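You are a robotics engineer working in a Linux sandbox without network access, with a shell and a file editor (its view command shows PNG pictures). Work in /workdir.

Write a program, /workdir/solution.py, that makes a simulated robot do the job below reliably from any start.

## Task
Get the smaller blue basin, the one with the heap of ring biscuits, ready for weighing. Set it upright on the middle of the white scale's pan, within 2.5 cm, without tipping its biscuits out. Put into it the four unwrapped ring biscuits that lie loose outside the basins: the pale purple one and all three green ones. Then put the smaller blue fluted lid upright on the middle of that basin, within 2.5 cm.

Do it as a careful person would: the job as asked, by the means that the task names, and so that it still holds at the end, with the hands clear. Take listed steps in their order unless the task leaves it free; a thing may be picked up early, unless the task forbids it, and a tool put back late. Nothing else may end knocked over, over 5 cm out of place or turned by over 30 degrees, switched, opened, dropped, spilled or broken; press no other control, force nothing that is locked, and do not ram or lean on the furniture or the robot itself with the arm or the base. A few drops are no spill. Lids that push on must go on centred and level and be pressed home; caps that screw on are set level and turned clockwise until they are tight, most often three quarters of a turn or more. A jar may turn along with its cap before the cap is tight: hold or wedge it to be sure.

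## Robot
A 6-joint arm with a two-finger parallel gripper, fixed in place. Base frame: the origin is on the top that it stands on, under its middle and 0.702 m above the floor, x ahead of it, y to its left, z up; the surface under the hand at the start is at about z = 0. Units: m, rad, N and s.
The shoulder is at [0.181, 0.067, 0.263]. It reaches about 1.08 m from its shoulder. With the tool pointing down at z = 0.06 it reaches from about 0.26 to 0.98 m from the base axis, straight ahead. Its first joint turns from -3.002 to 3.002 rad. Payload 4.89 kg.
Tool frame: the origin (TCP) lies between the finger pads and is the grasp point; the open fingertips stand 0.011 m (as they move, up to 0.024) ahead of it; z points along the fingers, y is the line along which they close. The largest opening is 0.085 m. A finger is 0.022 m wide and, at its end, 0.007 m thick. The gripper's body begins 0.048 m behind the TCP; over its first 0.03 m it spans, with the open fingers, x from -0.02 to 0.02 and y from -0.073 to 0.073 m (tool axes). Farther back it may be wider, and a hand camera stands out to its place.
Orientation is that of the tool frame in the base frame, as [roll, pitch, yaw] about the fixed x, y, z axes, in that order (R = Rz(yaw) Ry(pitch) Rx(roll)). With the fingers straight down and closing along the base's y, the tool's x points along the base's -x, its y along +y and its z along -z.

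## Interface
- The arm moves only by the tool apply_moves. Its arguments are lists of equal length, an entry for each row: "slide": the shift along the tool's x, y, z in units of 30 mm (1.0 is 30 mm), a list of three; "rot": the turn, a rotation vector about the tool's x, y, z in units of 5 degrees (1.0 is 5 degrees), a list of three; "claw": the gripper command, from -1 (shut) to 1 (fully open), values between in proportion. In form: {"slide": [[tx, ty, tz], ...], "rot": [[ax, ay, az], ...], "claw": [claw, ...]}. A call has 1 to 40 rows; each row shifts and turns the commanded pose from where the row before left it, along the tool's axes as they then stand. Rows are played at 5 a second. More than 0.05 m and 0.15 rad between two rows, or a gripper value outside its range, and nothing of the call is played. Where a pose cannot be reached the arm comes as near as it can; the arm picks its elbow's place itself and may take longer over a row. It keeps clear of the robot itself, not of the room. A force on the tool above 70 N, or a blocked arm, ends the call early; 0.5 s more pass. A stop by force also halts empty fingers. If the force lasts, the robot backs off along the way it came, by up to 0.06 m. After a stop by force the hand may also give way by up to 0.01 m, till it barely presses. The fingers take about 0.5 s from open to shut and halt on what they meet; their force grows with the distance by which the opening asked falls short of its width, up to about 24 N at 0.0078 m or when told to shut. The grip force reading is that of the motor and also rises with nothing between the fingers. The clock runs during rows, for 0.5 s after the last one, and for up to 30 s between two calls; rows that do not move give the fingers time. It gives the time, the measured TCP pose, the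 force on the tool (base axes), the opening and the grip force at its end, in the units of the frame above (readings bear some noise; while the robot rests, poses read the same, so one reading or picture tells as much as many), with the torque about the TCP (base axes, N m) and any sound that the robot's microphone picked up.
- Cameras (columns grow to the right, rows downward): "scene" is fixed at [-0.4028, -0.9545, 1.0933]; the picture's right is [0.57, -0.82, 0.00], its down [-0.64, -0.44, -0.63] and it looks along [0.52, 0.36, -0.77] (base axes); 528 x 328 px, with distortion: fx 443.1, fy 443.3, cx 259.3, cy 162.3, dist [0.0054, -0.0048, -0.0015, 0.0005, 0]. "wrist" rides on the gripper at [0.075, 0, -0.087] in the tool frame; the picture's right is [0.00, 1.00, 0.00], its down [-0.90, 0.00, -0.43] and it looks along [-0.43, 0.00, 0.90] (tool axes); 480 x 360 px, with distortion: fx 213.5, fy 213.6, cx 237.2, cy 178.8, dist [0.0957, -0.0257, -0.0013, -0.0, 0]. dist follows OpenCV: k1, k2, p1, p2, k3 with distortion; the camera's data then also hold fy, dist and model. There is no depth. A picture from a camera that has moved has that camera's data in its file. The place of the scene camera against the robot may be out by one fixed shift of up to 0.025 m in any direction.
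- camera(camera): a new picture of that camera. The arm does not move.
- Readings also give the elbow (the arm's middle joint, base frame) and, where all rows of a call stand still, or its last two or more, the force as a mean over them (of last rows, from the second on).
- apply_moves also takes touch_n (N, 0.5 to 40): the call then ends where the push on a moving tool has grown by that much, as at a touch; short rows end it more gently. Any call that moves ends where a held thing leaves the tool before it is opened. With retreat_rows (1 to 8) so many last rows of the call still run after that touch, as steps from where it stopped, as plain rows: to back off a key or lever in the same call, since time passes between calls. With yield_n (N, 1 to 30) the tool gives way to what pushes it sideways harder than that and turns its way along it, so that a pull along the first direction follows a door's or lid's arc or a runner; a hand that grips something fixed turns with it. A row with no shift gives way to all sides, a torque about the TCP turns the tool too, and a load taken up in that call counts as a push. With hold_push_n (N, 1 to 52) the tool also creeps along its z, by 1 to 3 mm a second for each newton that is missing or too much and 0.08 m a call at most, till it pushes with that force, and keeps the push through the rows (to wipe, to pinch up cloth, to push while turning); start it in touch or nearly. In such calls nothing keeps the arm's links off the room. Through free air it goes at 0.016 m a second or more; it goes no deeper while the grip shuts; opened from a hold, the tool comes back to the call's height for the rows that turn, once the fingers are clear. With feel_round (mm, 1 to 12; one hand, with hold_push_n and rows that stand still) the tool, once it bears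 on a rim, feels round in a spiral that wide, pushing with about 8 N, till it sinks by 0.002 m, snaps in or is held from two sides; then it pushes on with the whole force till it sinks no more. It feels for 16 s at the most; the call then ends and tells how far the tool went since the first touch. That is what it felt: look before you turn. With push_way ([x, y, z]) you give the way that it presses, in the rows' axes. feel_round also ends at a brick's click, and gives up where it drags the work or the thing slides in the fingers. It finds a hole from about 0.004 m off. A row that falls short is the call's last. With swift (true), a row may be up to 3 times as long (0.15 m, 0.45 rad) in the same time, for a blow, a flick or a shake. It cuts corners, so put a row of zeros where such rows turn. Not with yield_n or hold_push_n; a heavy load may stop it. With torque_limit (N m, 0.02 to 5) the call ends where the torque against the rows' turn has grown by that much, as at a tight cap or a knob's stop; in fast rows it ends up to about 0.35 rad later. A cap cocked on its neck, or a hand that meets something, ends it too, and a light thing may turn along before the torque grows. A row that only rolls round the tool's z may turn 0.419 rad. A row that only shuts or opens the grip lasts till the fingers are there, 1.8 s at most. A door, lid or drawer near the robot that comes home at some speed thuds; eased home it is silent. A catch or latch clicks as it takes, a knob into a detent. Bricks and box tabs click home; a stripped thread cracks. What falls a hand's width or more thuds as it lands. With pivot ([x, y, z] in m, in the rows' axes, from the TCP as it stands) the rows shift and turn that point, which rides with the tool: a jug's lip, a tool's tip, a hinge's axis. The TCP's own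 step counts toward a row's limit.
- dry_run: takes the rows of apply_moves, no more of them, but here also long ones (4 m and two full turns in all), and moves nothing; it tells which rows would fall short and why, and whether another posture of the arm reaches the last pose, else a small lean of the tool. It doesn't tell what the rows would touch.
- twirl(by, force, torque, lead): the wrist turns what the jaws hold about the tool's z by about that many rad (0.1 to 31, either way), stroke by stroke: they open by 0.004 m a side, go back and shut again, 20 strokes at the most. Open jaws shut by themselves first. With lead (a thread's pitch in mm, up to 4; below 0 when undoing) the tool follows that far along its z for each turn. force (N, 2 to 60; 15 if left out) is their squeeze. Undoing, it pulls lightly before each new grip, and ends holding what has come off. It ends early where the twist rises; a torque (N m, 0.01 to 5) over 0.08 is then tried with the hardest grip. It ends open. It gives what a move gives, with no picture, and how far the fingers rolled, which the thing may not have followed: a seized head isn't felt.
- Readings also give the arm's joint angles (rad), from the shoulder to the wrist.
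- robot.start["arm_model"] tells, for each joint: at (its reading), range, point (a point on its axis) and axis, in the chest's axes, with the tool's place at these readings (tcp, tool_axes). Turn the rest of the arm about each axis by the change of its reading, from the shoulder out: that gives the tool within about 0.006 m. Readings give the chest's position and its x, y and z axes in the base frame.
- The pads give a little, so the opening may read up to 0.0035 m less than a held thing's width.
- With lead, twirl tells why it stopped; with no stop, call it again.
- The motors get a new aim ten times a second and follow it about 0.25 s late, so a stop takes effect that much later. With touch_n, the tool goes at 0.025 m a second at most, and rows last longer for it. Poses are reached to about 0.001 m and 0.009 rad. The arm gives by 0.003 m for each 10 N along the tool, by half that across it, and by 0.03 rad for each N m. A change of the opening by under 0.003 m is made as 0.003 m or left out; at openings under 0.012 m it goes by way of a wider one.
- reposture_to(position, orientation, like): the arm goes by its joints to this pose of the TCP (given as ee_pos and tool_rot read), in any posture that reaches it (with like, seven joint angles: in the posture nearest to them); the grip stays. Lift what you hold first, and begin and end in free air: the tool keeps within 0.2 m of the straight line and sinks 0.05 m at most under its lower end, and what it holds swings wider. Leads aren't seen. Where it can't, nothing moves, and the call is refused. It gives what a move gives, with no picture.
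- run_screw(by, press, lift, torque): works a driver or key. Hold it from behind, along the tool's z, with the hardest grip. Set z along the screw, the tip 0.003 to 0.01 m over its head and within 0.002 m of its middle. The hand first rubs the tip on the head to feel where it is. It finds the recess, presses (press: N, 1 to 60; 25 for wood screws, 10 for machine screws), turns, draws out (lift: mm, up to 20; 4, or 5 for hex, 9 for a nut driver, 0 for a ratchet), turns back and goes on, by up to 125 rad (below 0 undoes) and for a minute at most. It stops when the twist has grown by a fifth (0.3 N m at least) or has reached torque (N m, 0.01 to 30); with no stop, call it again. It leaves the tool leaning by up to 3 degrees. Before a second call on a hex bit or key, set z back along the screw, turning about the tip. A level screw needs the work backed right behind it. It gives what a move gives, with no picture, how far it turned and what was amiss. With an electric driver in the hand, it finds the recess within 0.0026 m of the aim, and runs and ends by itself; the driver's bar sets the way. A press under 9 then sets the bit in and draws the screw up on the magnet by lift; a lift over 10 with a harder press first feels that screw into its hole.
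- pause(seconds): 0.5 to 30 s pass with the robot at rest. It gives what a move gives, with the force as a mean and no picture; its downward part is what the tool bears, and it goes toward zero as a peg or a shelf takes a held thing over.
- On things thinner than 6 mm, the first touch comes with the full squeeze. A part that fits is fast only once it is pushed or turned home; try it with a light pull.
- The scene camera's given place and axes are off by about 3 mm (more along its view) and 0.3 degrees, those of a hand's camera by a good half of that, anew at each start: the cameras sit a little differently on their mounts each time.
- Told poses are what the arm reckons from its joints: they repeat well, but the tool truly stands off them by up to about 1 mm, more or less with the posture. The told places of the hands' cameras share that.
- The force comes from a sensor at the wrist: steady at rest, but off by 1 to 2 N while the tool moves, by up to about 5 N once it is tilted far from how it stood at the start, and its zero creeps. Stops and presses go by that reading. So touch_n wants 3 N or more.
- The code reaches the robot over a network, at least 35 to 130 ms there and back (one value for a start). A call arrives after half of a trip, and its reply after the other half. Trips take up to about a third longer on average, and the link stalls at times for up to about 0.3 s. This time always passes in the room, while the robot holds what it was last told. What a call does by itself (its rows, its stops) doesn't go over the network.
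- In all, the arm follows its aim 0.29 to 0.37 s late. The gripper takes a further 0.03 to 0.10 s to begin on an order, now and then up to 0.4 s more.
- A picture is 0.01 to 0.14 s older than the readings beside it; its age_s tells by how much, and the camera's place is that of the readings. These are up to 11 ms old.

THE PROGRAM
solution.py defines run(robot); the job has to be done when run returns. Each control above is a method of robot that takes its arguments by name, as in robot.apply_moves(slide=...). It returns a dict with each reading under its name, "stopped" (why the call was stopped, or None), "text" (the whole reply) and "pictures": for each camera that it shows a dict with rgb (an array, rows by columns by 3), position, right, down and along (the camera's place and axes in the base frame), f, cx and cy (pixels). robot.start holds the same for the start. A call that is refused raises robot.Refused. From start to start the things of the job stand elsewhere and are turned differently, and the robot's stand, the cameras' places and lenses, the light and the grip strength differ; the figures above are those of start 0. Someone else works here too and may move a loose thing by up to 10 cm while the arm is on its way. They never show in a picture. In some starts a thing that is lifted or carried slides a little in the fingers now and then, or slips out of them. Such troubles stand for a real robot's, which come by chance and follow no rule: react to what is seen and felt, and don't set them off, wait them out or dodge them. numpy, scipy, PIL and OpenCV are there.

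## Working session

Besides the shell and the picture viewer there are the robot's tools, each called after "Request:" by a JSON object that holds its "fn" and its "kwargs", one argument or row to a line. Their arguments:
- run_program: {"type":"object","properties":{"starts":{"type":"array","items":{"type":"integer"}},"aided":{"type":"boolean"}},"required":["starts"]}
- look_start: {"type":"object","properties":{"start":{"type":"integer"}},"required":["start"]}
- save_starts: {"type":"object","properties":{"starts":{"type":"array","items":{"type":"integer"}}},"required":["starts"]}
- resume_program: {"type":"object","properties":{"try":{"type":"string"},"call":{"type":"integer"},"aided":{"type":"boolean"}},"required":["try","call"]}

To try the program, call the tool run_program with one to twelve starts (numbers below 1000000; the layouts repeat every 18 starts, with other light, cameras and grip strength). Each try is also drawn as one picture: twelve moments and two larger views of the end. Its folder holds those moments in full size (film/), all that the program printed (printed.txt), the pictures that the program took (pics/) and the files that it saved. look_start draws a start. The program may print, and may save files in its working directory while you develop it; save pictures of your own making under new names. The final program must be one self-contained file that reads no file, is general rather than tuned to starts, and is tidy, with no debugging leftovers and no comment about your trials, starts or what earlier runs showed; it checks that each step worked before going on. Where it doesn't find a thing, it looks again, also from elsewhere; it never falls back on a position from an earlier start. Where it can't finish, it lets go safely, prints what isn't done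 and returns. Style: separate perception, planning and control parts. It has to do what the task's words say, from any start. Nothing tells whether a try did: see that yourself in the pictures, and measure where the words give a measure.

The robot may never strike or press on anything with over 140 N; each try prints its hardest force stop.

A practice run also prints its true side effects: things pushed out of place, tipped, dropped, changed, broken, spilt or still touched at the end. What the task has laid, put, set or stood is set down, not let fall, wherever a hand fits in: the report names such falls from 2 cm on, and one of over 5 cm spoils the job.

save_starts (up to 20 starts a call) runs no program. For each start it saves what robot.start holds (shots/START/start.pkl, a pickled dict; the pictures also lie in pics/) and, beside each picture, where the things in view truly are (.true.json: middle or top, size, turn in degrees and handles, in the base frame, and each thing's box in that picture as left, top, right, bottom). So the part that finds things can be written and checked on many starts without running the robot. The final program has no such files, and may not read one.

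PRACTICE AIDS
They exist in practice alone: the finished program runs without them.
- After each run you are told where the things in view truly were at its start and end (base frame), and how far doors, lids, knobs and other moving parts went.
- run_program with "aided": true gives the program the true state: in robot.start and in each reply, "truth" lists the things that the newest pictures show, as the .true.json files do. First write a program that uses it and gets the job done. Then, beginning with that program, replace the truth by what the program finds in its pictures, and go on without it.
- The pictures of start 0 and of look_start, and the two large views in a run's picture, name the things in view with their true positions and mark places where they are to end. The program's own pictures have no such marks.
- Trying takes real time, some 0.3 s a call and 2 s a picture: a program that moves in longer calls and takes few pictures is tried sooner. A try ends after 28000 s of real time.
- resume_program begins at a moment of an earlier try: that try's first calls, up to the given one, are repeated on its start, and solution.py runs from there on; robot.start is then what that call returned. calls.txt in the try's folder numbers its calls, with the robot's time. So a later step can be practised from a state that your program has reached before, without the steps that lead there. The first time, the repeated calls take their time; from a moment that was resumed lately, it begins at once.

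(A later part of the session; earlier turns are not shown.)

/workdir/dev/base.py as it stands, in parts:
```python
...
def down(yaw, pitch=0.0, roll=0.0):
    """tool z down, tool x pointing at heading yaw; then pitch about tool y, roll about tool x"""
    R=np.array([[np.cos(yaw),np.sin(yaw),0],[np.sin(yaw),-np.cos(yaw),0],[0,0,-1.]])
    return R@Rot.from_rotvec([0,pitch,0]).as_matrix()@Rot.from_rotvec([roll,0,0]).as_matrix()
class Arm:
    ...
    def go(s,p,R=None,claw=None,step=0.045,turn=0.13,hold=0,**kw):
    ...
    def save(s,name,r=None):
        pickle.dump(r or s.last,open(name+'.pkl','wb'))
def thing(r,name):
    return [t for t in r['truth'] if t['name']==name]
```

View /workdir/view/a.png

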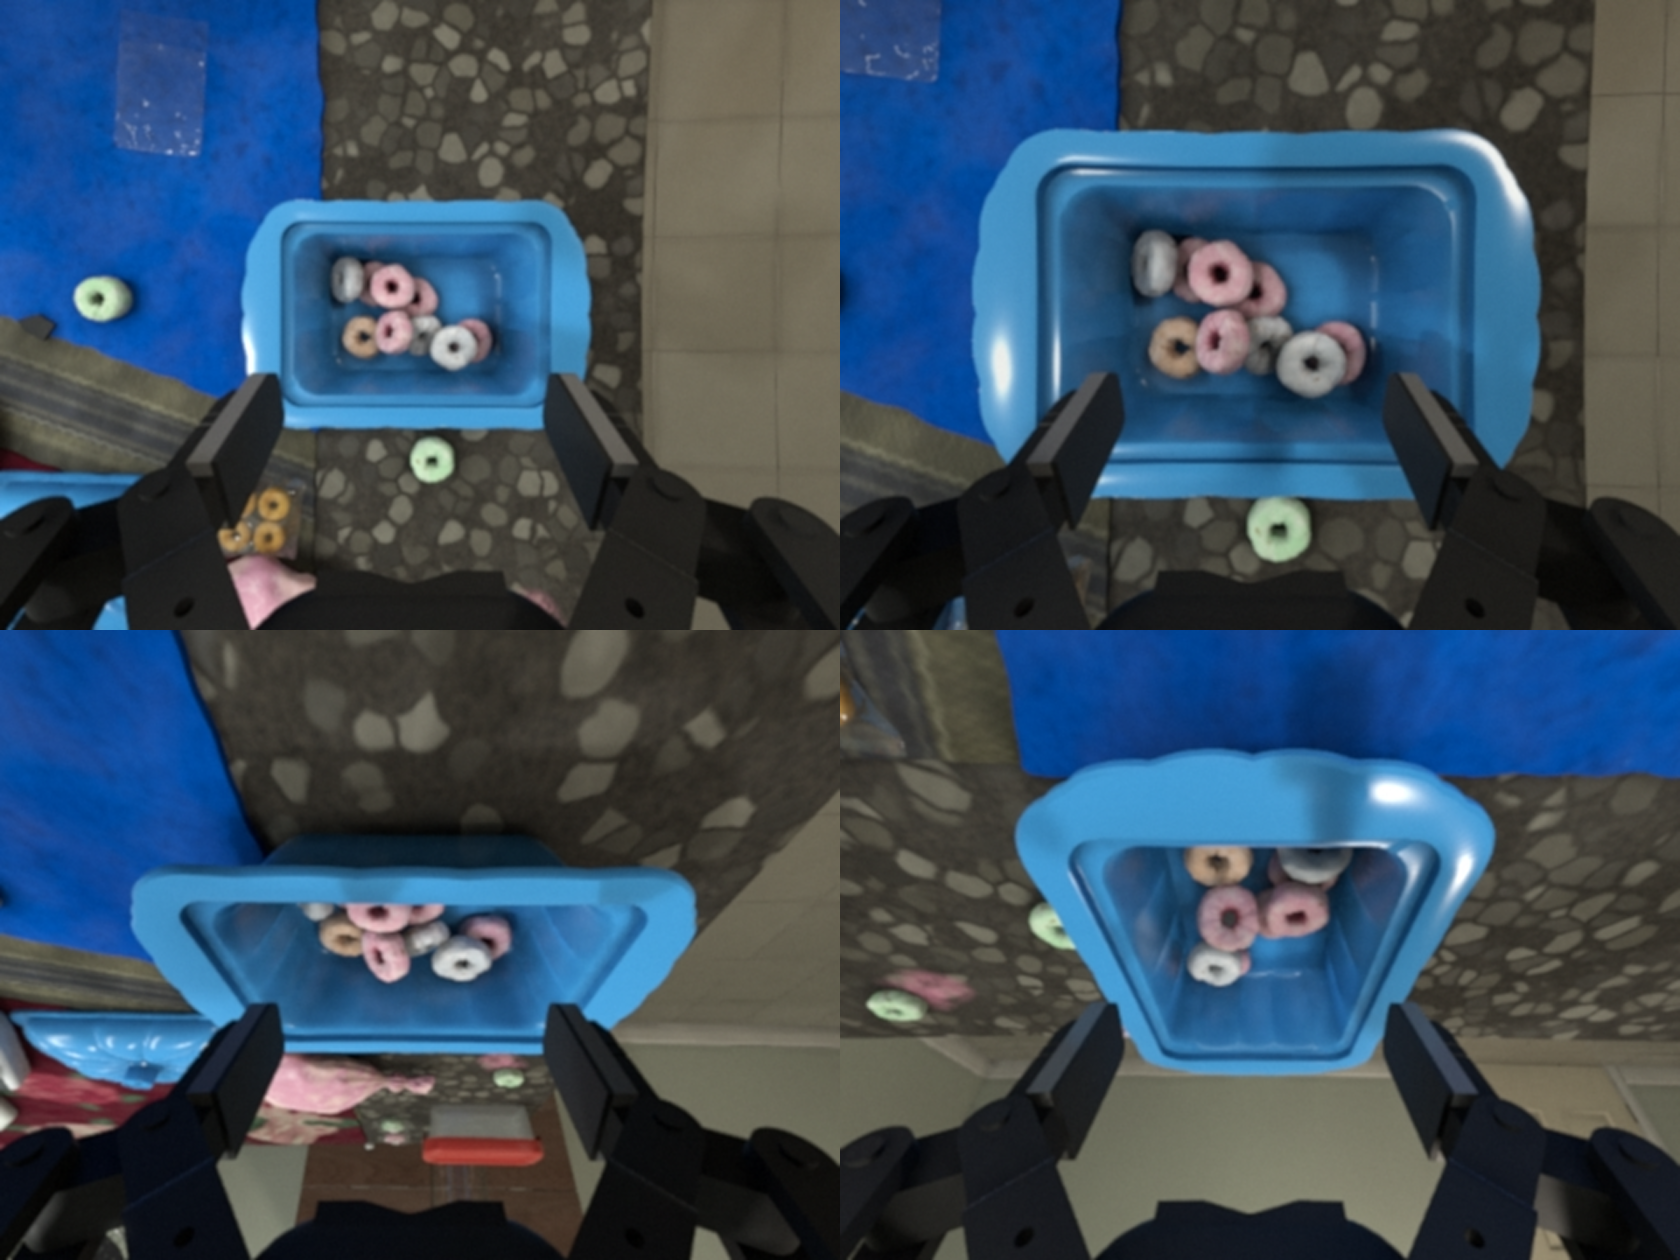

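View /workdir/view/b.png

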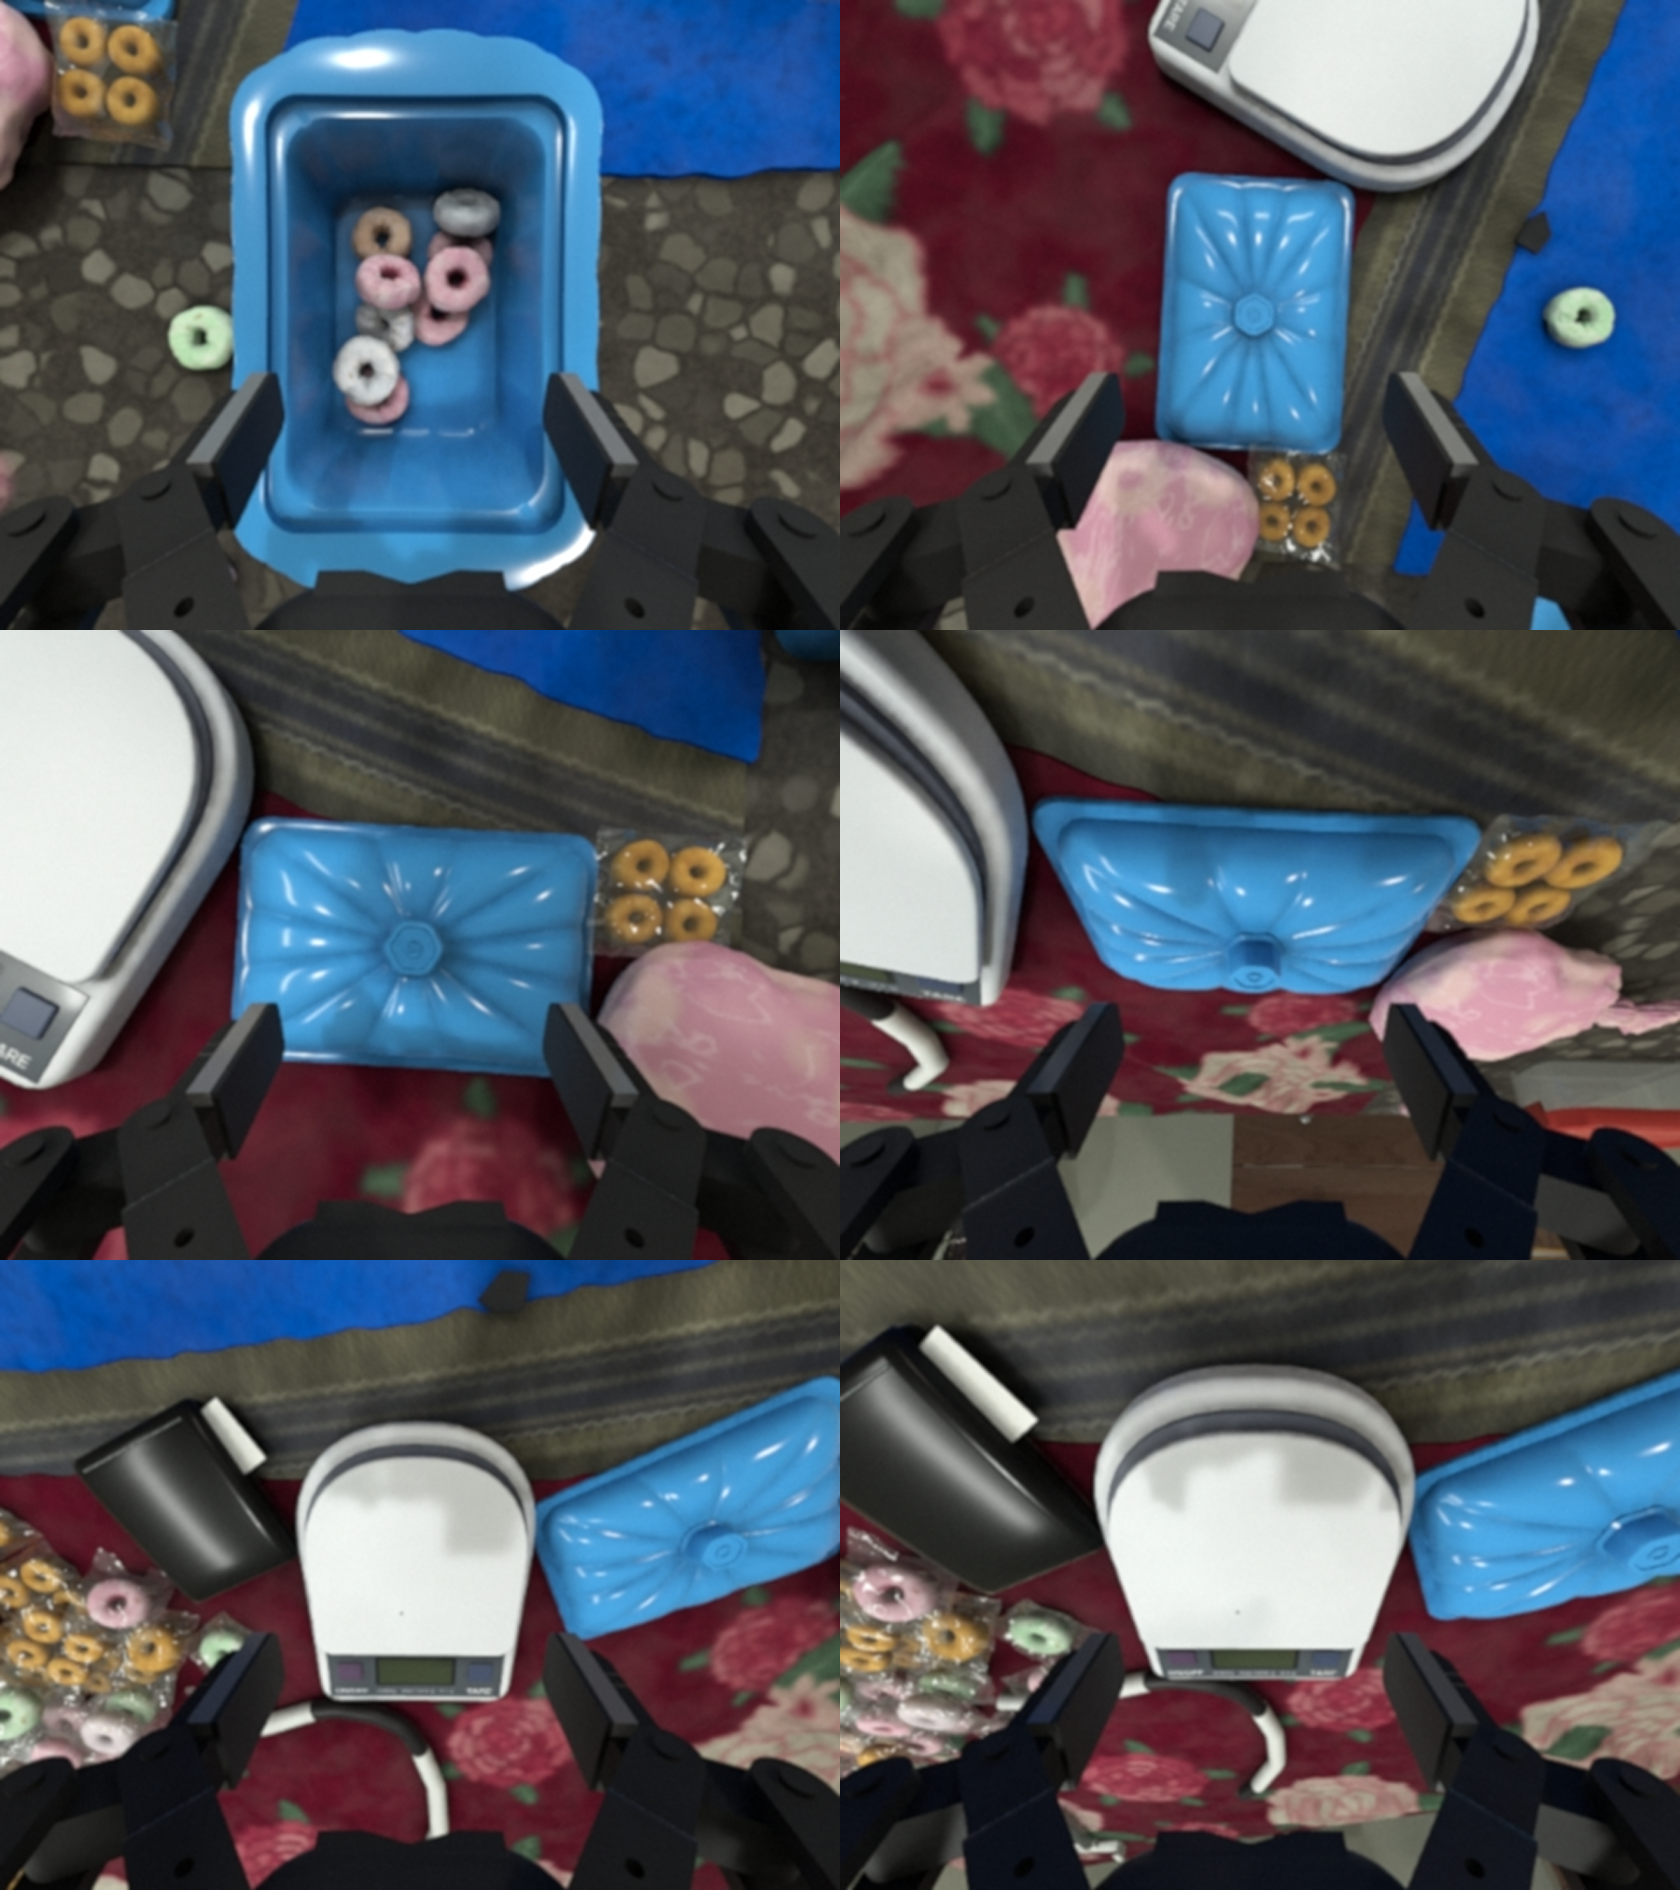

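```bash
cd /workdir; cat > dev/cam.py <<'EOF'
import numpy as np, cv2, pickle
def project(p,P):
    P=np.asarray(P,float); d=P-p['position']
    z=d@p['along']; x=d@p['right']/z; y=d@p['down']/z
    k1,k2,p1,p2,k3=p['dist']; r2=x*x+y*y; g=1+k1*r2+k2*r2**2+k3*r2**3
    return np.stack([p['f']*(x*g+2*p1*x*y+p2*(r2+2*x*x))+p['cx'], p['fy']*(y*g+p1*(r2+2*y*y)+2*p2*x*y)+p['cy']],-1)
def ortho(p,c,yaw,z,half=0.15,res=0.0004,grid=True):
    n=int(2*half/res); u=(np.arange(n)-n/2+.5)*res
    U,V=np.meshgrid(u,-u); cs,sn=np.cos(yaw),np.sin(yaw)
    P=np.stack([c[0]+cs*U-sn*V,c[1]+sn*U+cs*V,np.full_like(U,z)],-1)
    px=project(p,P).astype(np.float32)
    im=cv2.remap(p['rgb'][:,:,::-1].copy(),px[...,0],px[...,1],cv2.INTER_CUBIC)
    if grid:
        for k in range(-int(half*100),int(half*100)+1):
            for m in range(-int(half*100),int(half*100)+1):
                cv2.circle(im,(int(n/2+k*.01/res),int(n/2+m*.01/res)),2 if k%5==0 and m%5==0 else 1,(0,0,255) if k%5==0 or m%5==0 else (0,255,255),-1)
    return im
def load(f,cam='wrist'): return pickle.load(open(f,'rb'))['pictures'][cam]
EOF
python3 -c "
import sys; sys.path.insert(0,'dev')
from cam import *
L=lambda k: load(f'runs/003_start0/v{k}.pkl')
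a=[ortho(L(1),(0.379,-0.406),np.radians(135),0.068,0.14,0.00035),ortho(L(1),(0.379,-0.406),np.radians(135),0.003,0.14,0.00035),ortho(L(5),(0.335,-0.73),np.radians(132),0.008,0.14,0.00035),ortho(L(8),(0.16,-0.8),np.radians(16),0.043,0.14,0.00035)]
cv2.imwrite('view/a.png',np.vstack([np.hstack(a[:2]),np.hstack(a[2:])]))
"
```

```text
(no output)
```

View /workdir/view/a.png

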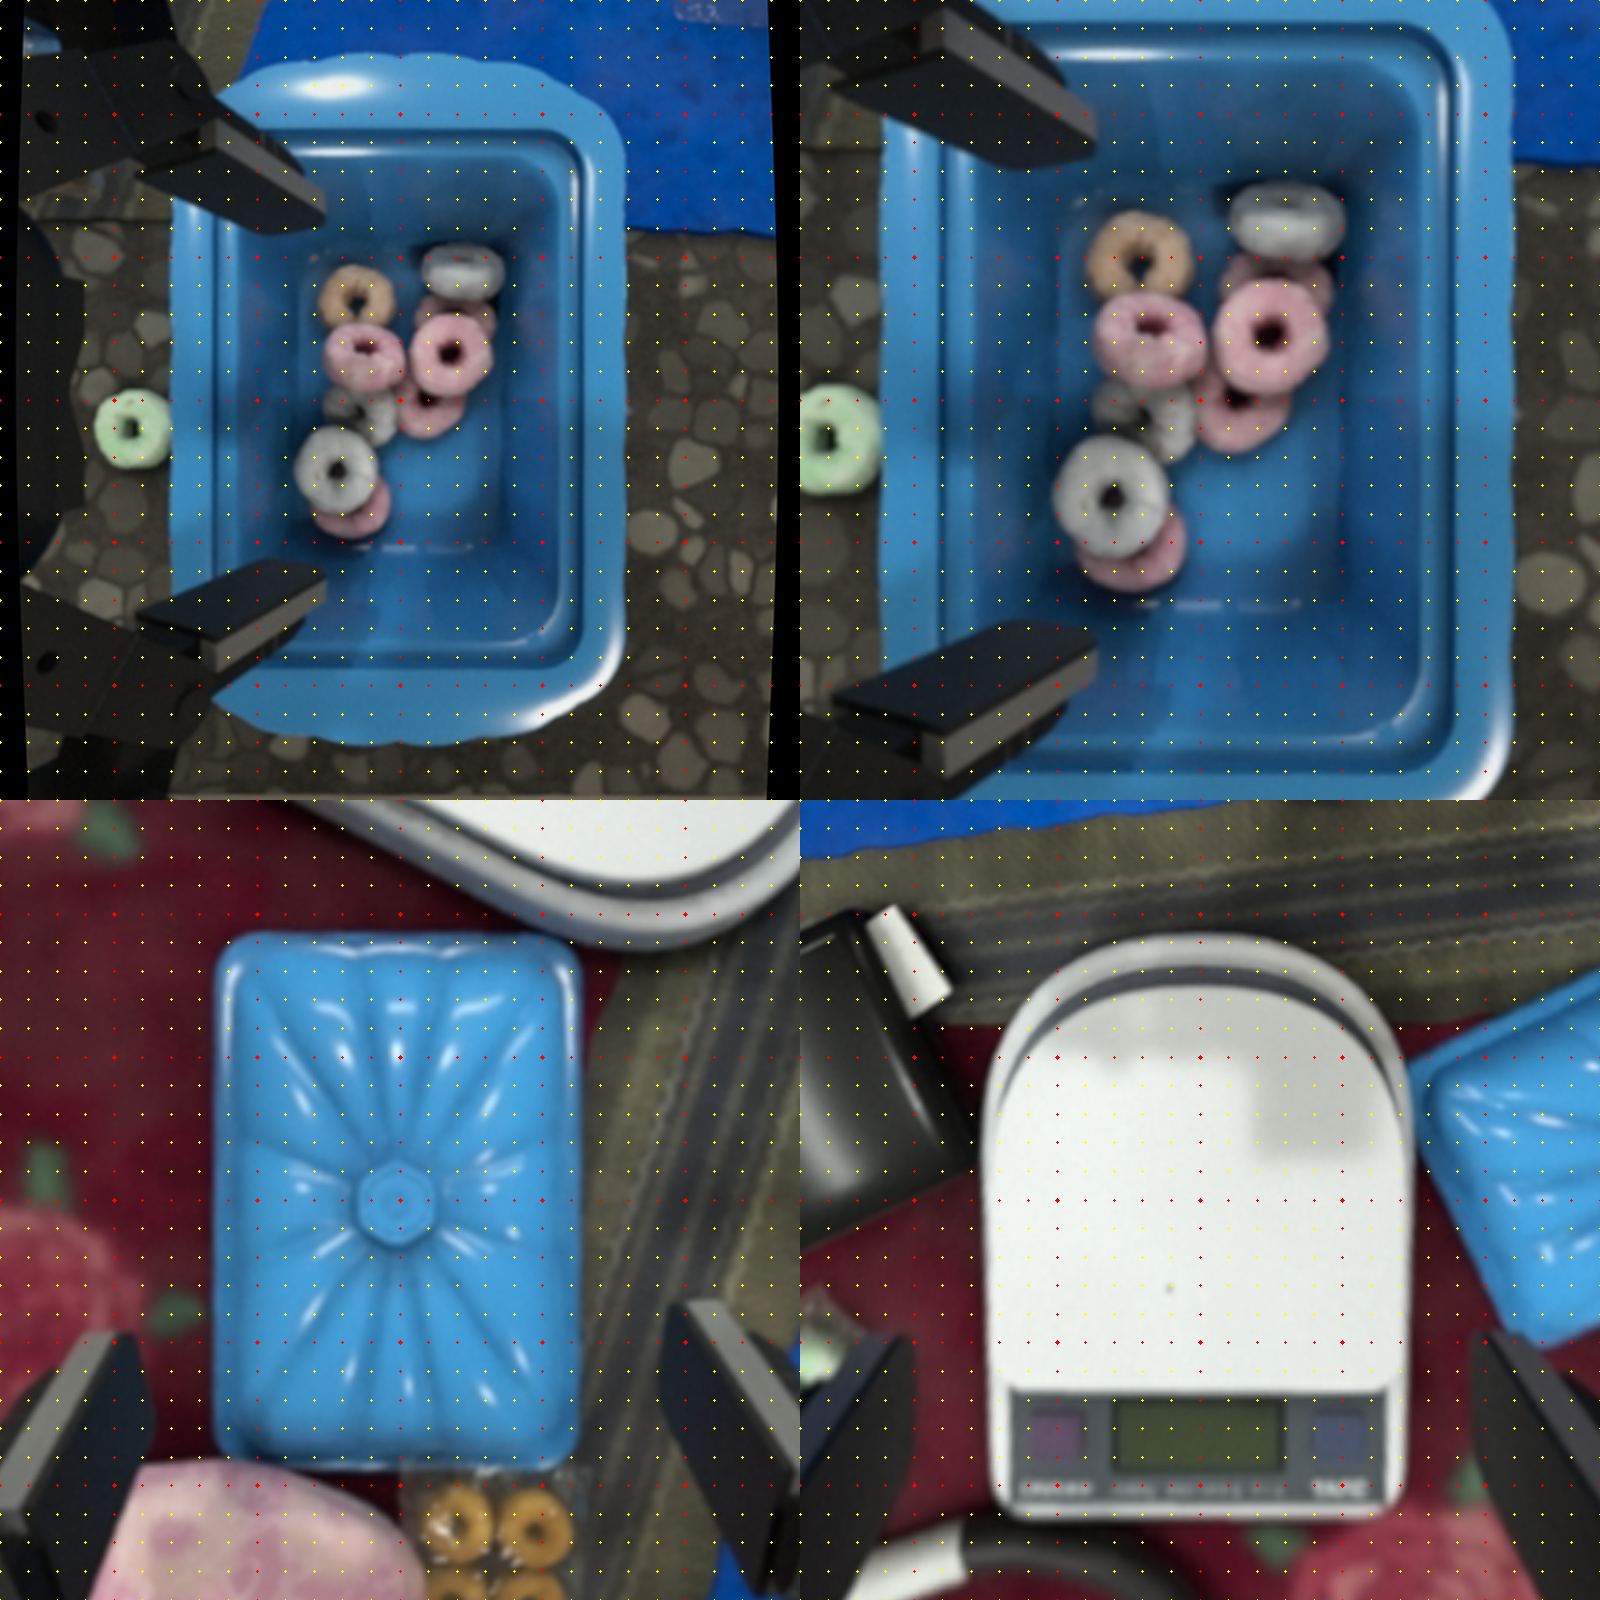

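```bash
cd /workdir; cat > dev/roommap.py <<'EOF'
import sys; sys.path.insert(0,'dev')
from cam import *
import json
def frame(s):
    t=json.load(open(f'shots/{s}/pics/000_scene.true.json'))['things']
    b=[x for x in t if x['name']=='small serving basin'][0]
    return t,np.array(b['centre'][:2]),np.radians(b['yaw']-180)
res=0.0012; half=0.9
def tor(s,P):
    t,c,y=frame(s); d=np.array(P[:2])-c
    return np.array([np.cos(y)*d[0]+np.sin(y)*d[1],-np.sin(y)*d[0]+np.cos(y)*d[1]])
C=np.array([-0.1,-0.3])
def px(q): q=q-C; return (int(half/res+q[0]/res),int(half/res-q[1]/res))
if __name__=='__main__':
    ims=[]
    for s in range(18):
        t,c,y=frame(s)
        p=load(f'shots/{s}/start.pkl','scene')
        cc=c+np.array([[np.cos(y),-np.sin(y)],[np.sin(y),np.cos(y)]])@C
        im=ortho(p,cc,y,0.003,half,res,False)
        ims.append(im)
    A=np.array(ims)[[0,3,4,5,8,9,10,12,13,14,15,17]]
    out=np.zeros_like(ims[0])
    for r in range(0,out.shape[0],100):
        a=A[:,r:r+100].astype(np.float32); a[a.sum(-1)==0]=np.nan
        out[r:r+100]=np.nan_to_num(np.nanmedian(a,0))
    for s in range(18):
        t,c,y=frame(s)
        for x in t:
            if x['name']=='ring biscuit' and np.linalg.norm(np.array(x['centre'][:2])-c)>0.1:
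                q=px(tor(s,x['centre'])); cv2.circle(out,q,15,(0,255,255),1); cv2.putText(out,str(s),(q[0]-8,q[1]+5),0,.45,(255,255,255),1)
        q=px(tor(s,(0.06,0))); cv2.circle(out,q,5,(0,0,255),-1); cv2.putText(out,str(s),(q[0]+8,q[1]+5+s*4),0,.45,(0,0,255),1)
    for i in range(-10,11):
        for j in range(-12,7): cv2.circle(out,px(np.array([i,j])*.1),2,(255,255,255),-1)
    cv2.imwrite('view/a.png',out)
EOF
python3 dev/roommap.py 2>/dev/null
```

```text
(no output)
```

View /workdir/view/a.png

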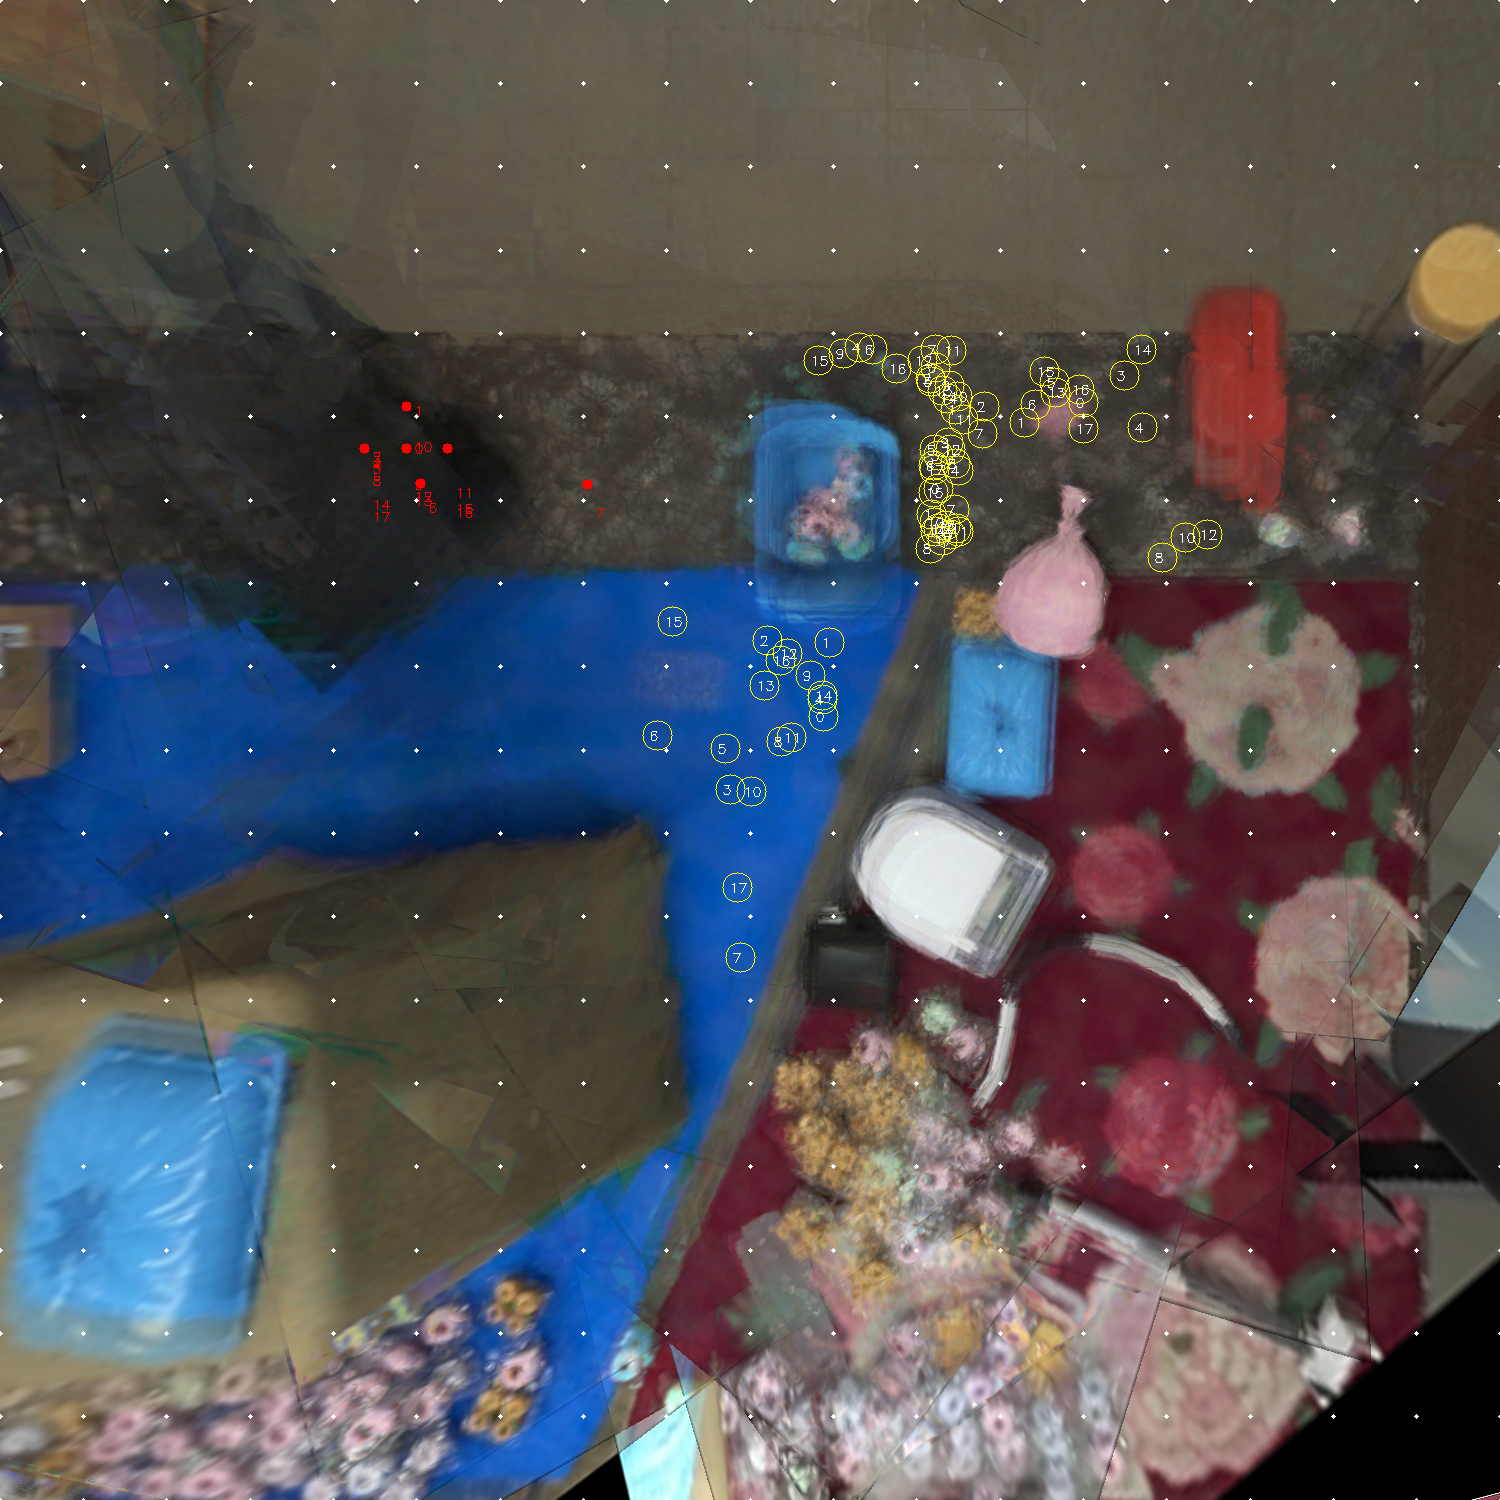

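```bash
cd /workdir; python3 -c "
import pickle
for s in range(18):
    d=pickle.load(open(f'shots/{s}/start.pkl','rb')); print(s,d['joint angles'],d['arm_model']['point'][0],d['chest position'],d['pictures']['wrist']['dist'],d['pictures']['scene']['dist'],d['pictures']['scene']['model'])
"; cat dev/base.py > solution.py; cat >> solution.py <<'EOF'
def claw(g): return g/0.0425-1
def run(robot):
    a=Arm(robot)
    def basin():
        c=robot.camera(camera='scene'); t=thing(c,'small serving basin')[0]; print('   BASIN',t['centre'],t['yaw'],t['tilt'],t['foot_top_z']); return t
    k=0
    for tipz,roll in [(0.052,0),(0.040,0),(0.025,0),(0.040,8),(0.040,-8),(0.035,-18),(0.035,18)]:
        print('=== tip',tipz,'roll',roll)
        t=basin(); c=np.array(t['centre']); y=np.radians(t['yaw'])
        u=np.array([np.cos(y),np.sin(y),0])
        R=down(y+np.pi/2,0,np.radians(roll))
        rim=c+u*0.069; rim[2]=0.064
        p=rim+R[:,2]*(0.064-tipz-0.0245)
        print('tool z . outward',R[:,2]@u)
        a.go(p-R[:,2]*0.08,R,claw=claw(0.055))
        a.go(p,R,step=0.02,touch_n=6)
        a.go(p,R,claw=-1,hold=3)
        basin()
        a.go(p+[0,0,0.04],R,step=0.01,hold=3)
        basin()
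        cc=robot.camera(camera='wrist'); a.save(f'g{k}',cc); k+=1
        a.go(p,R,step=0.01,hold=1)
        a.go(p,R,claw=claw(0.055),hold=3)
        a.go(p-R[:,2]*0.08,R)
EOF
```

```text
0 [-1.065, 0.143, 0.0, 1.698, 1.841, 1.571, -1.065] [0.06, 0.0, 0.0] [0.0, 0.0, 0.2628] [ 0.0957 -0.0257 -0.0013 -0.      0.    ] [ 0.0054 -0.0048 -0.0015  0.0005  0.    ] radial
1 [-1.316, 0.286, 0.0, 1.518, 1.803, 1.573, -1.316] [0.06, 0.0, 0.0] [-0.0001, 0.0, 0.263] [ 0.0957 -0.0257 -0.0013 -0.      0.    ] [ 0.0054 -0.0048 -0.0015  0.0005  0.    ] radial
2 [-0.682, 0.009, 0.0, 1.723, 1.731, 1.571, -0.682] [0.06, 0.0, 0.0] [0.0001, -0.0001, 0.263] [ 0.0957 -0.0257 -0.0013 -0.      0.    ] [ 0.0054 -0.0048 -0.0015  0.0005  0.    ] radial
3 [-1.082, 0.075, 0.0, 1.782, 1.859, 1.571, -1.084] [0.06, 0.0, 0.0] [-0.0, -0.0002, 0.2631] [ 0.0957 -0.0257 -0.0013 -0.      0.    ] [ 0.0054 -0.0048 -0.0015  0.0005  0.    ] radial
4 [-1.407, -0.218, 0.0, 2.115, 1.895, 1.571, -1.407] [0.06, 0.0, 0.0] [-0.0002, 0.0001, 0.2629] [ 0.0957 -0.0257 -0.0013 -0.      0.    ] [ 0.0054 -0.0048 -0.0015  0.0005  0.    ] radial
5 [-1.239, -0.009, 0.0, 1.803, 1.794, 1.571, -1.239] [0.06, 0.0, 0.0] [0.0, 0.0001, 0.2629] [ 0.0957 -0.0257 -0.0013 -0.      0.    ] [ 0.0054 -0.0048 -0.0015  0.0005  0.    ] radial
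6 [0.049, 0.199, 0.0, 1.552, 1.751, 1.573, 0.051] [0.06, 0.0, 0.0] [0.0001, -0.0001, 0.263] [ 0.0957 -0.0257 -0.0013 -0.      0.    ] [ 0.0054 -0.0048 -0.0015  0.0005  0.    ] radial
7 [0.03, 0.033, 0.0, 1.684, 1.719, 1.571, 0.03] [0.06, 0.0, 0.0] [-0.0001, -0.0, 0.2631] [ 0.0957 -0.0257 -0.0013 -0.      0.    ] [ 0.0054 -0.0048 -0.0015  0.0005  0.    ] radial
8 [-1.276, -0.115, 0.0, 1.834, 1.719, 1.571, -1.276] [0.06, 0.0, 0.0] [-0.0, -0.0, 0.2628] [ 0.0957 -0.0257 -0.0013 -0.      0.    ] [ 0.0054 -0.0048 -0.0015  0.0005  0.    ] radial
9 [-0.565, 0.208, 0.0, 1.728, 1.936, 1.571, -0.565] [0.06, 0.0, 0.0] [-0.0002, 0.0, 0.2629] [ 0.0957 -0.0257 -0.0013 -0.      0.    ] [ 0.0054 -0.0048 -0.0015  0.0005  0.    ] radial
10 [-1.093, 0.194, 0.0, 1.599, 1.792, 1.571, -1.093] [0.06, 0.0, 0.0] [-0.0, -0.0001, 0.2629] [ 0.0957 -0.0257 -0.0013 -0.      0.    ] [ 0.0054 -0.0048 -0.0015  0.0005  0.    ] radial
11 [-1.763, 0.058, 0.0, 1.887, 1.944, 1.571, -1.763] [0.06, 0.0, 0.0] [-0.0001, -0.0001, 0.2631] [ 0.0957 -0.0257 -0.0013 -0.      0.    ] [ 0.0054 -0.0048 -0.0015  0.0005  0.    ] radial
12 [-1.096, 0.239, 0.0, 1.532, 1.773, 1.571, -1.098] [0.06, 0.0, 0.0] [0.0, 0.0, 0.263] [ 0.0957 -0.0257 -0.0013 -0.      0.    ] [ 0.0054 -0.0048 -0.0015  0.0005  0.    ] radial
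13 [-1.199, -0.183, 0.0, 1.962, 1.782, 1.571, -1.201] [0.06, 0.0, 0.0] [-0.0, 0.0001, 0.263] [ 0.0957 -0.0257 -0.0013 -0.      0.    ] [ 0.0054 -0.0048 -0.0015  0.0005  0.    ] radial
14 [-1.108, -0.04, 0.0, 1.868, 1.829, 1.571, -1.108] [0.06, 0.0, 0.0] [0.0001, -0.0003, 0.2629] [ 0.0957 -0.0257 -0.0013 -0.      0.    ] [ 0.0054 -0.0048 -0.0015  0.0005  0.    ] radial
15 [-1.616, 0.051, 0.0, 1.754, 1.805, 1.571, -1.613] [0.06, 0.0, 0.0] [-0.0001, 0.0001, 0.2628] [ 0.0957 -0.0257 -0.0013 -0.      0.    ] [ 0.0054 -0.0048 -0.0015  0.0005  0.    ] radial
16 [-1.356, -0.141, 0.0, 1.957, 1.815, 1.571, -1.356] [0.06, 0.0, 0.0] [-0.0, 0.0001, 0.263] [ 0.0957 -0.0257 -0.0013 -0.      0.    ] [ 0.0054 -0.0048 -0.0015  0.0005  0.    ] radial
17 [-0.909, 0.192, 0.0, 1.653, 1.845, 1.571, -0.909] [0.06, 0.0, 0.0] [-0.0001, -0.0, 0.2631] [ 0.0957 -0.0257 -0.0013 -0.      0.    ] [ 0.0054 -0.0048 -0.0015  0.0005  0.    ] radial
```

Request:
{"fn": "run_program", "kwargs": {
  "starts": [0],
  "aided": true
}}

```text
start 0: the program ran to its end; ended at 101 s after 77 calls; force stops 0; side effects: none; picture: runs/004_start0/film.png
truly, at the start (base frame, m): small serving basin middle [0.379, -0.406, 0.034], turned 135.0 degrees; scale pan top [0.16, -0.8, 0.043], turned 16.0 degrees; ring biscuit middle [0.578, -0.38, 0.007], turned -92.0 degrees; ring biscuit middle [0.674, -0.535, 0.008], turned -13.0 degrees; ring biscuit middle [0.187, -0.581, 0.014], turned 149.0 degrees; ring biscuit middle [0.478, -0.485, 0.008], turned 17.0 degrees; small fluted lid middle [0.335, -0.73, 0.028], turned 132.0 degrees; ring biscuit middle [0.42, -0.403, 0.025], turned 81.0 degrees; ring biscuit middle [0.376, -0.429, 0.03], turned 149.0 degrees; ring biscuit middle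 [0.394, -0.415, 0.017], turned -118.0 degrees; ring biscuit middle [0.349, -0.404, 0.026], turned -145.0 degrees; ring biscuit middle [0.428, -0.388, 0.011], turned 129.0 degrees; ring biscuit middle [0.369, -0.397, 0.011], turned -74.0 degrees; ring biscuit middle [0.361, -0.452, 0.011], turned -28.0 degrees; ring biscuit middle [0.317, -0.427, 0.019], turned -38.0 degrees; ring biscuit middle [0.335, -0.412, 0.011], turned 32.0 degrees
truly, at the end (base frame, m): small serving basin middle [0.362, -0.394, 0.034], turned 135.0 degrees; scale pan top [0.16, -0.8, 0.043], turned 16.0 degrees; ring biscuit middle [0.578, -0.38, 0.007], turned -92.0 degrees; ring biscuit middle [0.674, -0.535, 0.008], turned -13.0 degrees; ring biscuit middle [0.187, -0.581, 0.014], turned 149.0 degrees; ring biscuit middle [0.478, -0.485, 0.008], turned 17.0 degrees; small fluted lid middle [0.335, -0.73, 0.028], turned 132.0 degrees; ring biscuit middle [0.319, -0.397, 0.011], turned 36.0 degrees; ring biscuit middle [0.358, -0.382, 0.011], turned -76.0 degrees; ring biscuit middle [0.347, -0.41, 0.018], turned -162.0 degrees; ring biscuit middle [0.319, -0.434, 0.011], turned -55.0 degrees; ring biscuit middle [0.39, -0.404, 0.011], turned -126.0 degrees; ring biscuit middle [0.413, -0.363, 0.011], turned 130.0 degrees; ring biscuit middle [0.373, -0.431, 0.016], turned 131.0 degrees; ring biscuit middle [0.42, -0.386, 0.018], turned 82.0 degrees; ring biscuit middle [0.348, -0.456, 0.011], turned -23.0 degrees
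]
=== tip 0.035 roll -18
   BASIN [0.367, -0.398, 0.034] 135.0 0 [0.0, 0.068]
tool z . outward 0.30901699437494745
go [ 0.3347 -0.3657  0.1358] -> [0.3344, -0.3656, 0.1362] [2.833, 0.0, -2.353] F [-1.1, 0.1, -0.8] T [0.02, -0.1, 0.01] gap 0.0549 0.1 None []
go [ 0.3172 -0.3482  0.0597] -> [0.3172, -0.348, 0.0604] [2.833, 0.002, -2.353] F [-1.1, -0.3, -0.8] T [0.07, -0.13, -0.02] gap 0.0549 0.0 None []
go [ 0.3172 -0.3482  0.0597] -> [0.3174, -0.3487, 0.061] [2.84, 0.002, -2.351] F [-1.5, 0.9, 3.5] T [-0.23, -0.36, 0.01] gap 0.0335 23.4 None []
   BASIN [0.364, -0.395, 0.034] 135.0 0 [0.0, 0.068]
go [ 0.3172 -0.3482  0.0997] -> [0.3175, -0.3478, 0.1011] [2.836, 0.002, -2.352] F [-0.5, 0.1, 1.4] T [-0.22, -0.31, 0.0] gap 0.0239 23.6 None []
   BASIN [0.357, -0.387, 0.049] 135.0 19 [-0.01, 0.108]
go [ 0.3172 -0.3482  0.0597] -> [0.3171, -0.3485, 0.0642] [2.857, 0.0, -2.351] F [-4.3, 2.6, 10.2] T [-0.59, -0.83, -0.03] gap 0.0325 23.5 None []
go [ 0.3172 -0.3482  0.0597] -> [0.3173, -0.3486, 0.0646] [2.871, 0.002, -2.353] F [-0.1, 0.0, -0.6] T [0.04, 0.01, 0.01] gap 0.0555 0.2 None []
go [ 0.3347 -0.3657  0.1358] -> [0.3341, -0.3652, 0.1361] [2.827, 0.002, -2.351] F [-0.7, -0.4, -1.0] T [0.1, -0.06, -0.04] gap 0.0555 0.0 None []
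=== tip 0.035 roll 18
   BASIN [0.363, -0.394, 0.034] 135.0 0 [0.0, 0.068]
tool z . outward -0.30901699437494745
go [ 0.2977 -0.3287  0.1358] -> [0.2974, -0.3288, 0.1364] [-2.822, -0.004, -2.356] F [0.3, 0.4, -0.3] T [-0.06, 0.01, -0.05] gap 0.0555 0.1 None []
go [ 0.3152 -0.3462  0.0597] -> [0.315, -0.3463, 0.0597] [-2.825, -0.004, -2.356] F [0.1, 0.3, -0.1] T [-0.05, -0.02, -0.03] gap 0.0555 0.2 None []
go [ 0.3152 -0.3462  0.0597] -> [0.315, -0.3464, 0.0599] [-2.82, -0.003, -2.356] F [0.6, 0.0, 0.6] T [-0.15, -0.08, -0.03] gap 0.0201 23.4 None []
   BASIN [0.364, -0.395, 0.034] 135.0 0 [0.0, 0.068]
go [ 0.3152 -0.3462  0.0997] -> [0.3149, -0.3461, 0.0997] [-2.827, -0.003, -2.356] F [0.8, 0.6, -0.5] T [-0.17, 0.01, -0.06] gap 0.0155 22.9 None []
   BASIN [0.354, -0.385, 0.05] 135.0 21 [-0.011, 0.111]
go [ 0.3152 -0.3462  0.0597] -> [0.3147, -0.3463, 0.0625] [-2.815, -0.003, -2.356] F [-0.7, 1.5, 4.9] T [-0.32, -0.24, -0.02] gap 0.0192 24.3 None []
go [ 0.3152 -0.3462  0.0597] -> [0.3143, -0.346, 0.0622] [-2.815, -0.001, -2.354] F [0.5, 0.3, 0.3] T [-0.03, 0.06, -0.04] gap 0.0555 0.1 None []
go [ 0.2977 -0.3287  0.1358] -> [0.2979, -0.3283, 0.1361] [-2.825, 0.002, -2.355] F [0.3, -0.3, 0.3] T [0.05, 0.02, -0.03] gap 0.0555 0.1 None []
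```

```bash
cd /workdir; grep -E "===|BASIN|gap 0.0[0-3]|outward" runs/004_start0/printed.txt | sed -E 's/go \[[^]]*\] -> //' | cut -c1-170
```

```text
=== tip 0.052 roll 0
   BASIN [0.379, -0.406, 0.034] 135.0 0 [0.0, 0.068]
tool z . outward 0.0
[0.3302, -0.3573, 0.077] [3.141, 0.003, -2.36] F [-0.3, -0.2, 0.0] T [-0.07, -0.13, 0.01] gap 0.0232 23.6 None []
   BASIN [0.379, -0.407, 0.034] 135.0 0 [0.0, 0.068]
[0.3298, -0.3567, 0.1172] [3.141, 0.001, -2.36] F [-0.4, -0.4, -1.6] T [0.12, -0.01, -0.01] gap 0.0217 23.7 None []
   BASIN [0.376, -0.403, 0.064] 135.0 8 [0.019, 0.109]
[0.3297, -0.3574, 0.0791] [-3.122, 0.0, -2.36] F [-1.6, 1.7, 5.0] T [-0.32, -0.36, 0.01] gap 0.0229 23.9 None []
=== tip 0.04 roll 0
   BASIN [0.379, -0.407, 0.034] 135.0 0 [0.0, 0.068]
tool z . outward 0.0
[0.3304, -0.3579, 0.0654] [-3.131, -0.002, -2.358] F [-1.0, 1.0, 2.7] T [-0.23, -0.27, 0.0] gap 0.0239 24.0 None []
   BASIN [0.379, -0.407, 0.034] 135.0 0 [0.0, 0.069]
[0.3299, -0.3577, 0.1046] [-3.142, -0.004, -2.358] F [-0.3, -0.3, -1.5] T [0.09, 0.01, -0.02] gap 0.0211 23.9 None []
   BASIN [0.375, -0.404, 0.063] 135.0 9 [0.016, 0.11]
[0.3298, -0.3586, 0.0686] [-3.115, -0.004, -2.358] F [-2.1, 2.1, 7.9] T [-0.49, -0.56, 0.01] gap 0.0229 23.8 None []
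=== tip 0.025 roll 0
   BASIN [0.377, -0.407, 0.034] 135.0 0 [0.0, 0.068]
tool z . outward 0.0
[0.3299, -0.3602, 0.0538] [-3.105, -0.004, -2.354] F [2.3, -1.2, 6.9] T [-0.68, -0.75, 0.04] gap 0.0248 20.8 None []
   BASIN [0.378, -0.407, 0.036] 135.0 2 [-0.001, 0.073]
[0.3281, -0.3577, 0.0895] [3.14, 0.0, -2.358] F [-0.3, 0.3, -1.9] T [0.0, 0.0, 0.0] gap 0.0208 17.0 None []
   BASIN [0.371, -0.4, 0.061] 135.0 13 [0.01, 0.112]
[0.3284, -0.3589, 0.0523] [-3.119, 0.0, -2.356] F [-1.0, 1.4, 5.8] T [-0.46, -0.47, 0.0] gap 0.0236 15.2 None []
=== tip 0.04 roll 8
   BASIN [0.369, -0.398, 0.034] 135.0 0 [0.0, 0.068]
tool z . outward -0.13917310096006544
[0.32, -0.3489, 0.065] [-3.002, 0.002, -2.355] F [0.4, -0.3, 0.4] T [-0.1, -0.08, -0.01] gap 0.0211 23.7 None []
   BASIN [0.369, -0.399, 0.034] 135.0 0 [0.0, 0.068]
[0.3199, -0.3485, 0.1044] [-3.002, 0.0, -2.355] F [0.1, -0.2, -1.6] T [0.1, 0.04, -0.03] gap 0.0211 24.1 None []
   BASIN [0.369, -0.398, 0.072] 135.0 1 [0.036, 0.108]
[0.3203, -0.349, 0.0657] [-2.988, 0.0, -2.353] F [0.0, 1.1, 2.8] T [-0.23, -0.17, 0.03] gap 0.0211 23.3 None []
=== tip 0.04 roll -8
   BASIN [0.369, -0.399, 0.034] 135.0 0 [0.0, 0.068]
tool z . outward 0.13917310096006544
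[0.3204, -0.3499, 0.0652] [3.013, 0.0, -2.353] F [-0.7, -0.2, 2.0] T [-0.22, -0.31, 0.0] gap 0.0276 23.8 None []
   BASIN [0.368, -0.398, 0.034] 135.0 0 [0.0, 0.068]
[0.3209, -0.3499, 0.1047] [3.0, 0.0, -2.353] F [-0.5, 0.0, -1.8] T [0.04, -0.01, 0.0] gap 0.0211 23.9 None []
   BASIN [0.362, -0.391, 0.053] 135.0 17 [-0.004, 0.11]
[0.3207, -0.3511, 0.0691] [3.03, -0.001, -2.353] F [-3.0, 2.1, 7.5] T [-0.5, -0.69, 0.01] gap 0.0264 24.0 None []
=== tip 0.035 roll -18
   BASIN [0.367, -0.398, 0.034] 135.0 0 [0.0, 0.068]
tool z . outward 0.30901699437494745
[0.3174, -0.3487, 0.061] [2.84, 0.002, -2.351] F [-1.5, 0.9, 3.5] T [-0.23, -0.36, 0.01] gap 0.0335 23.4 None []
   BASIN [0.364, -0.395, 0.034] 135.0 0 [0.0, 0.068]
[0.3175, -0.3478, 0.1011] [2.836, 0.002, -2.352] F [-0.5, 0.1, 1.4] T [-0.22, -0.31, 0.0] gap 0.0239 23.6 None []
   BASIN [0.357, -0.387, 0.049] 135.0 19 [-0.01, 0.108]
[0.3171, -0.3485, 0.0642] [2.857, 0.0, -2.351] F [-4.3, 2.6, 10.2] T [-0.59, -0.83, -0.03] gap 0.0325 23.5 None []
=== tip 0.035 roll 18
   BASIN [0.363, -0.394, 0.034] 135.0 0 [0.0, 0.068]
tool z . outward -0.30901699437494745
[0.315, -0.3464, 0.0599] [-2.82, -0.003, -2.356] F [0.6, 0.0, 0.6] T [-0.15, -0.08, -0.03] gap 0.0201 23.4 None []
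   BASIN [0.364, -0.395, 0.034] 135.0 0 [0.0, 0.068]
[0.3149, -0.3461, 0.0997] [-2.827, -0.003, -2.356] F [0.8, 0.6, -0.5] T [-0.17, 0.01, -0.06] gap 0.0155 22.9 None []
   BASIN [0.354, -0.385, 0.05] 135.0 21 [-0.011, 0.111]
[0.3147, -0.3463, 0.0625] [-2.815, -0.003, -2.356] F [-0.7, 1.5, 4.9] T [-0.32, -0.24, -0.02] gap 0.0192 24.3 None []
```

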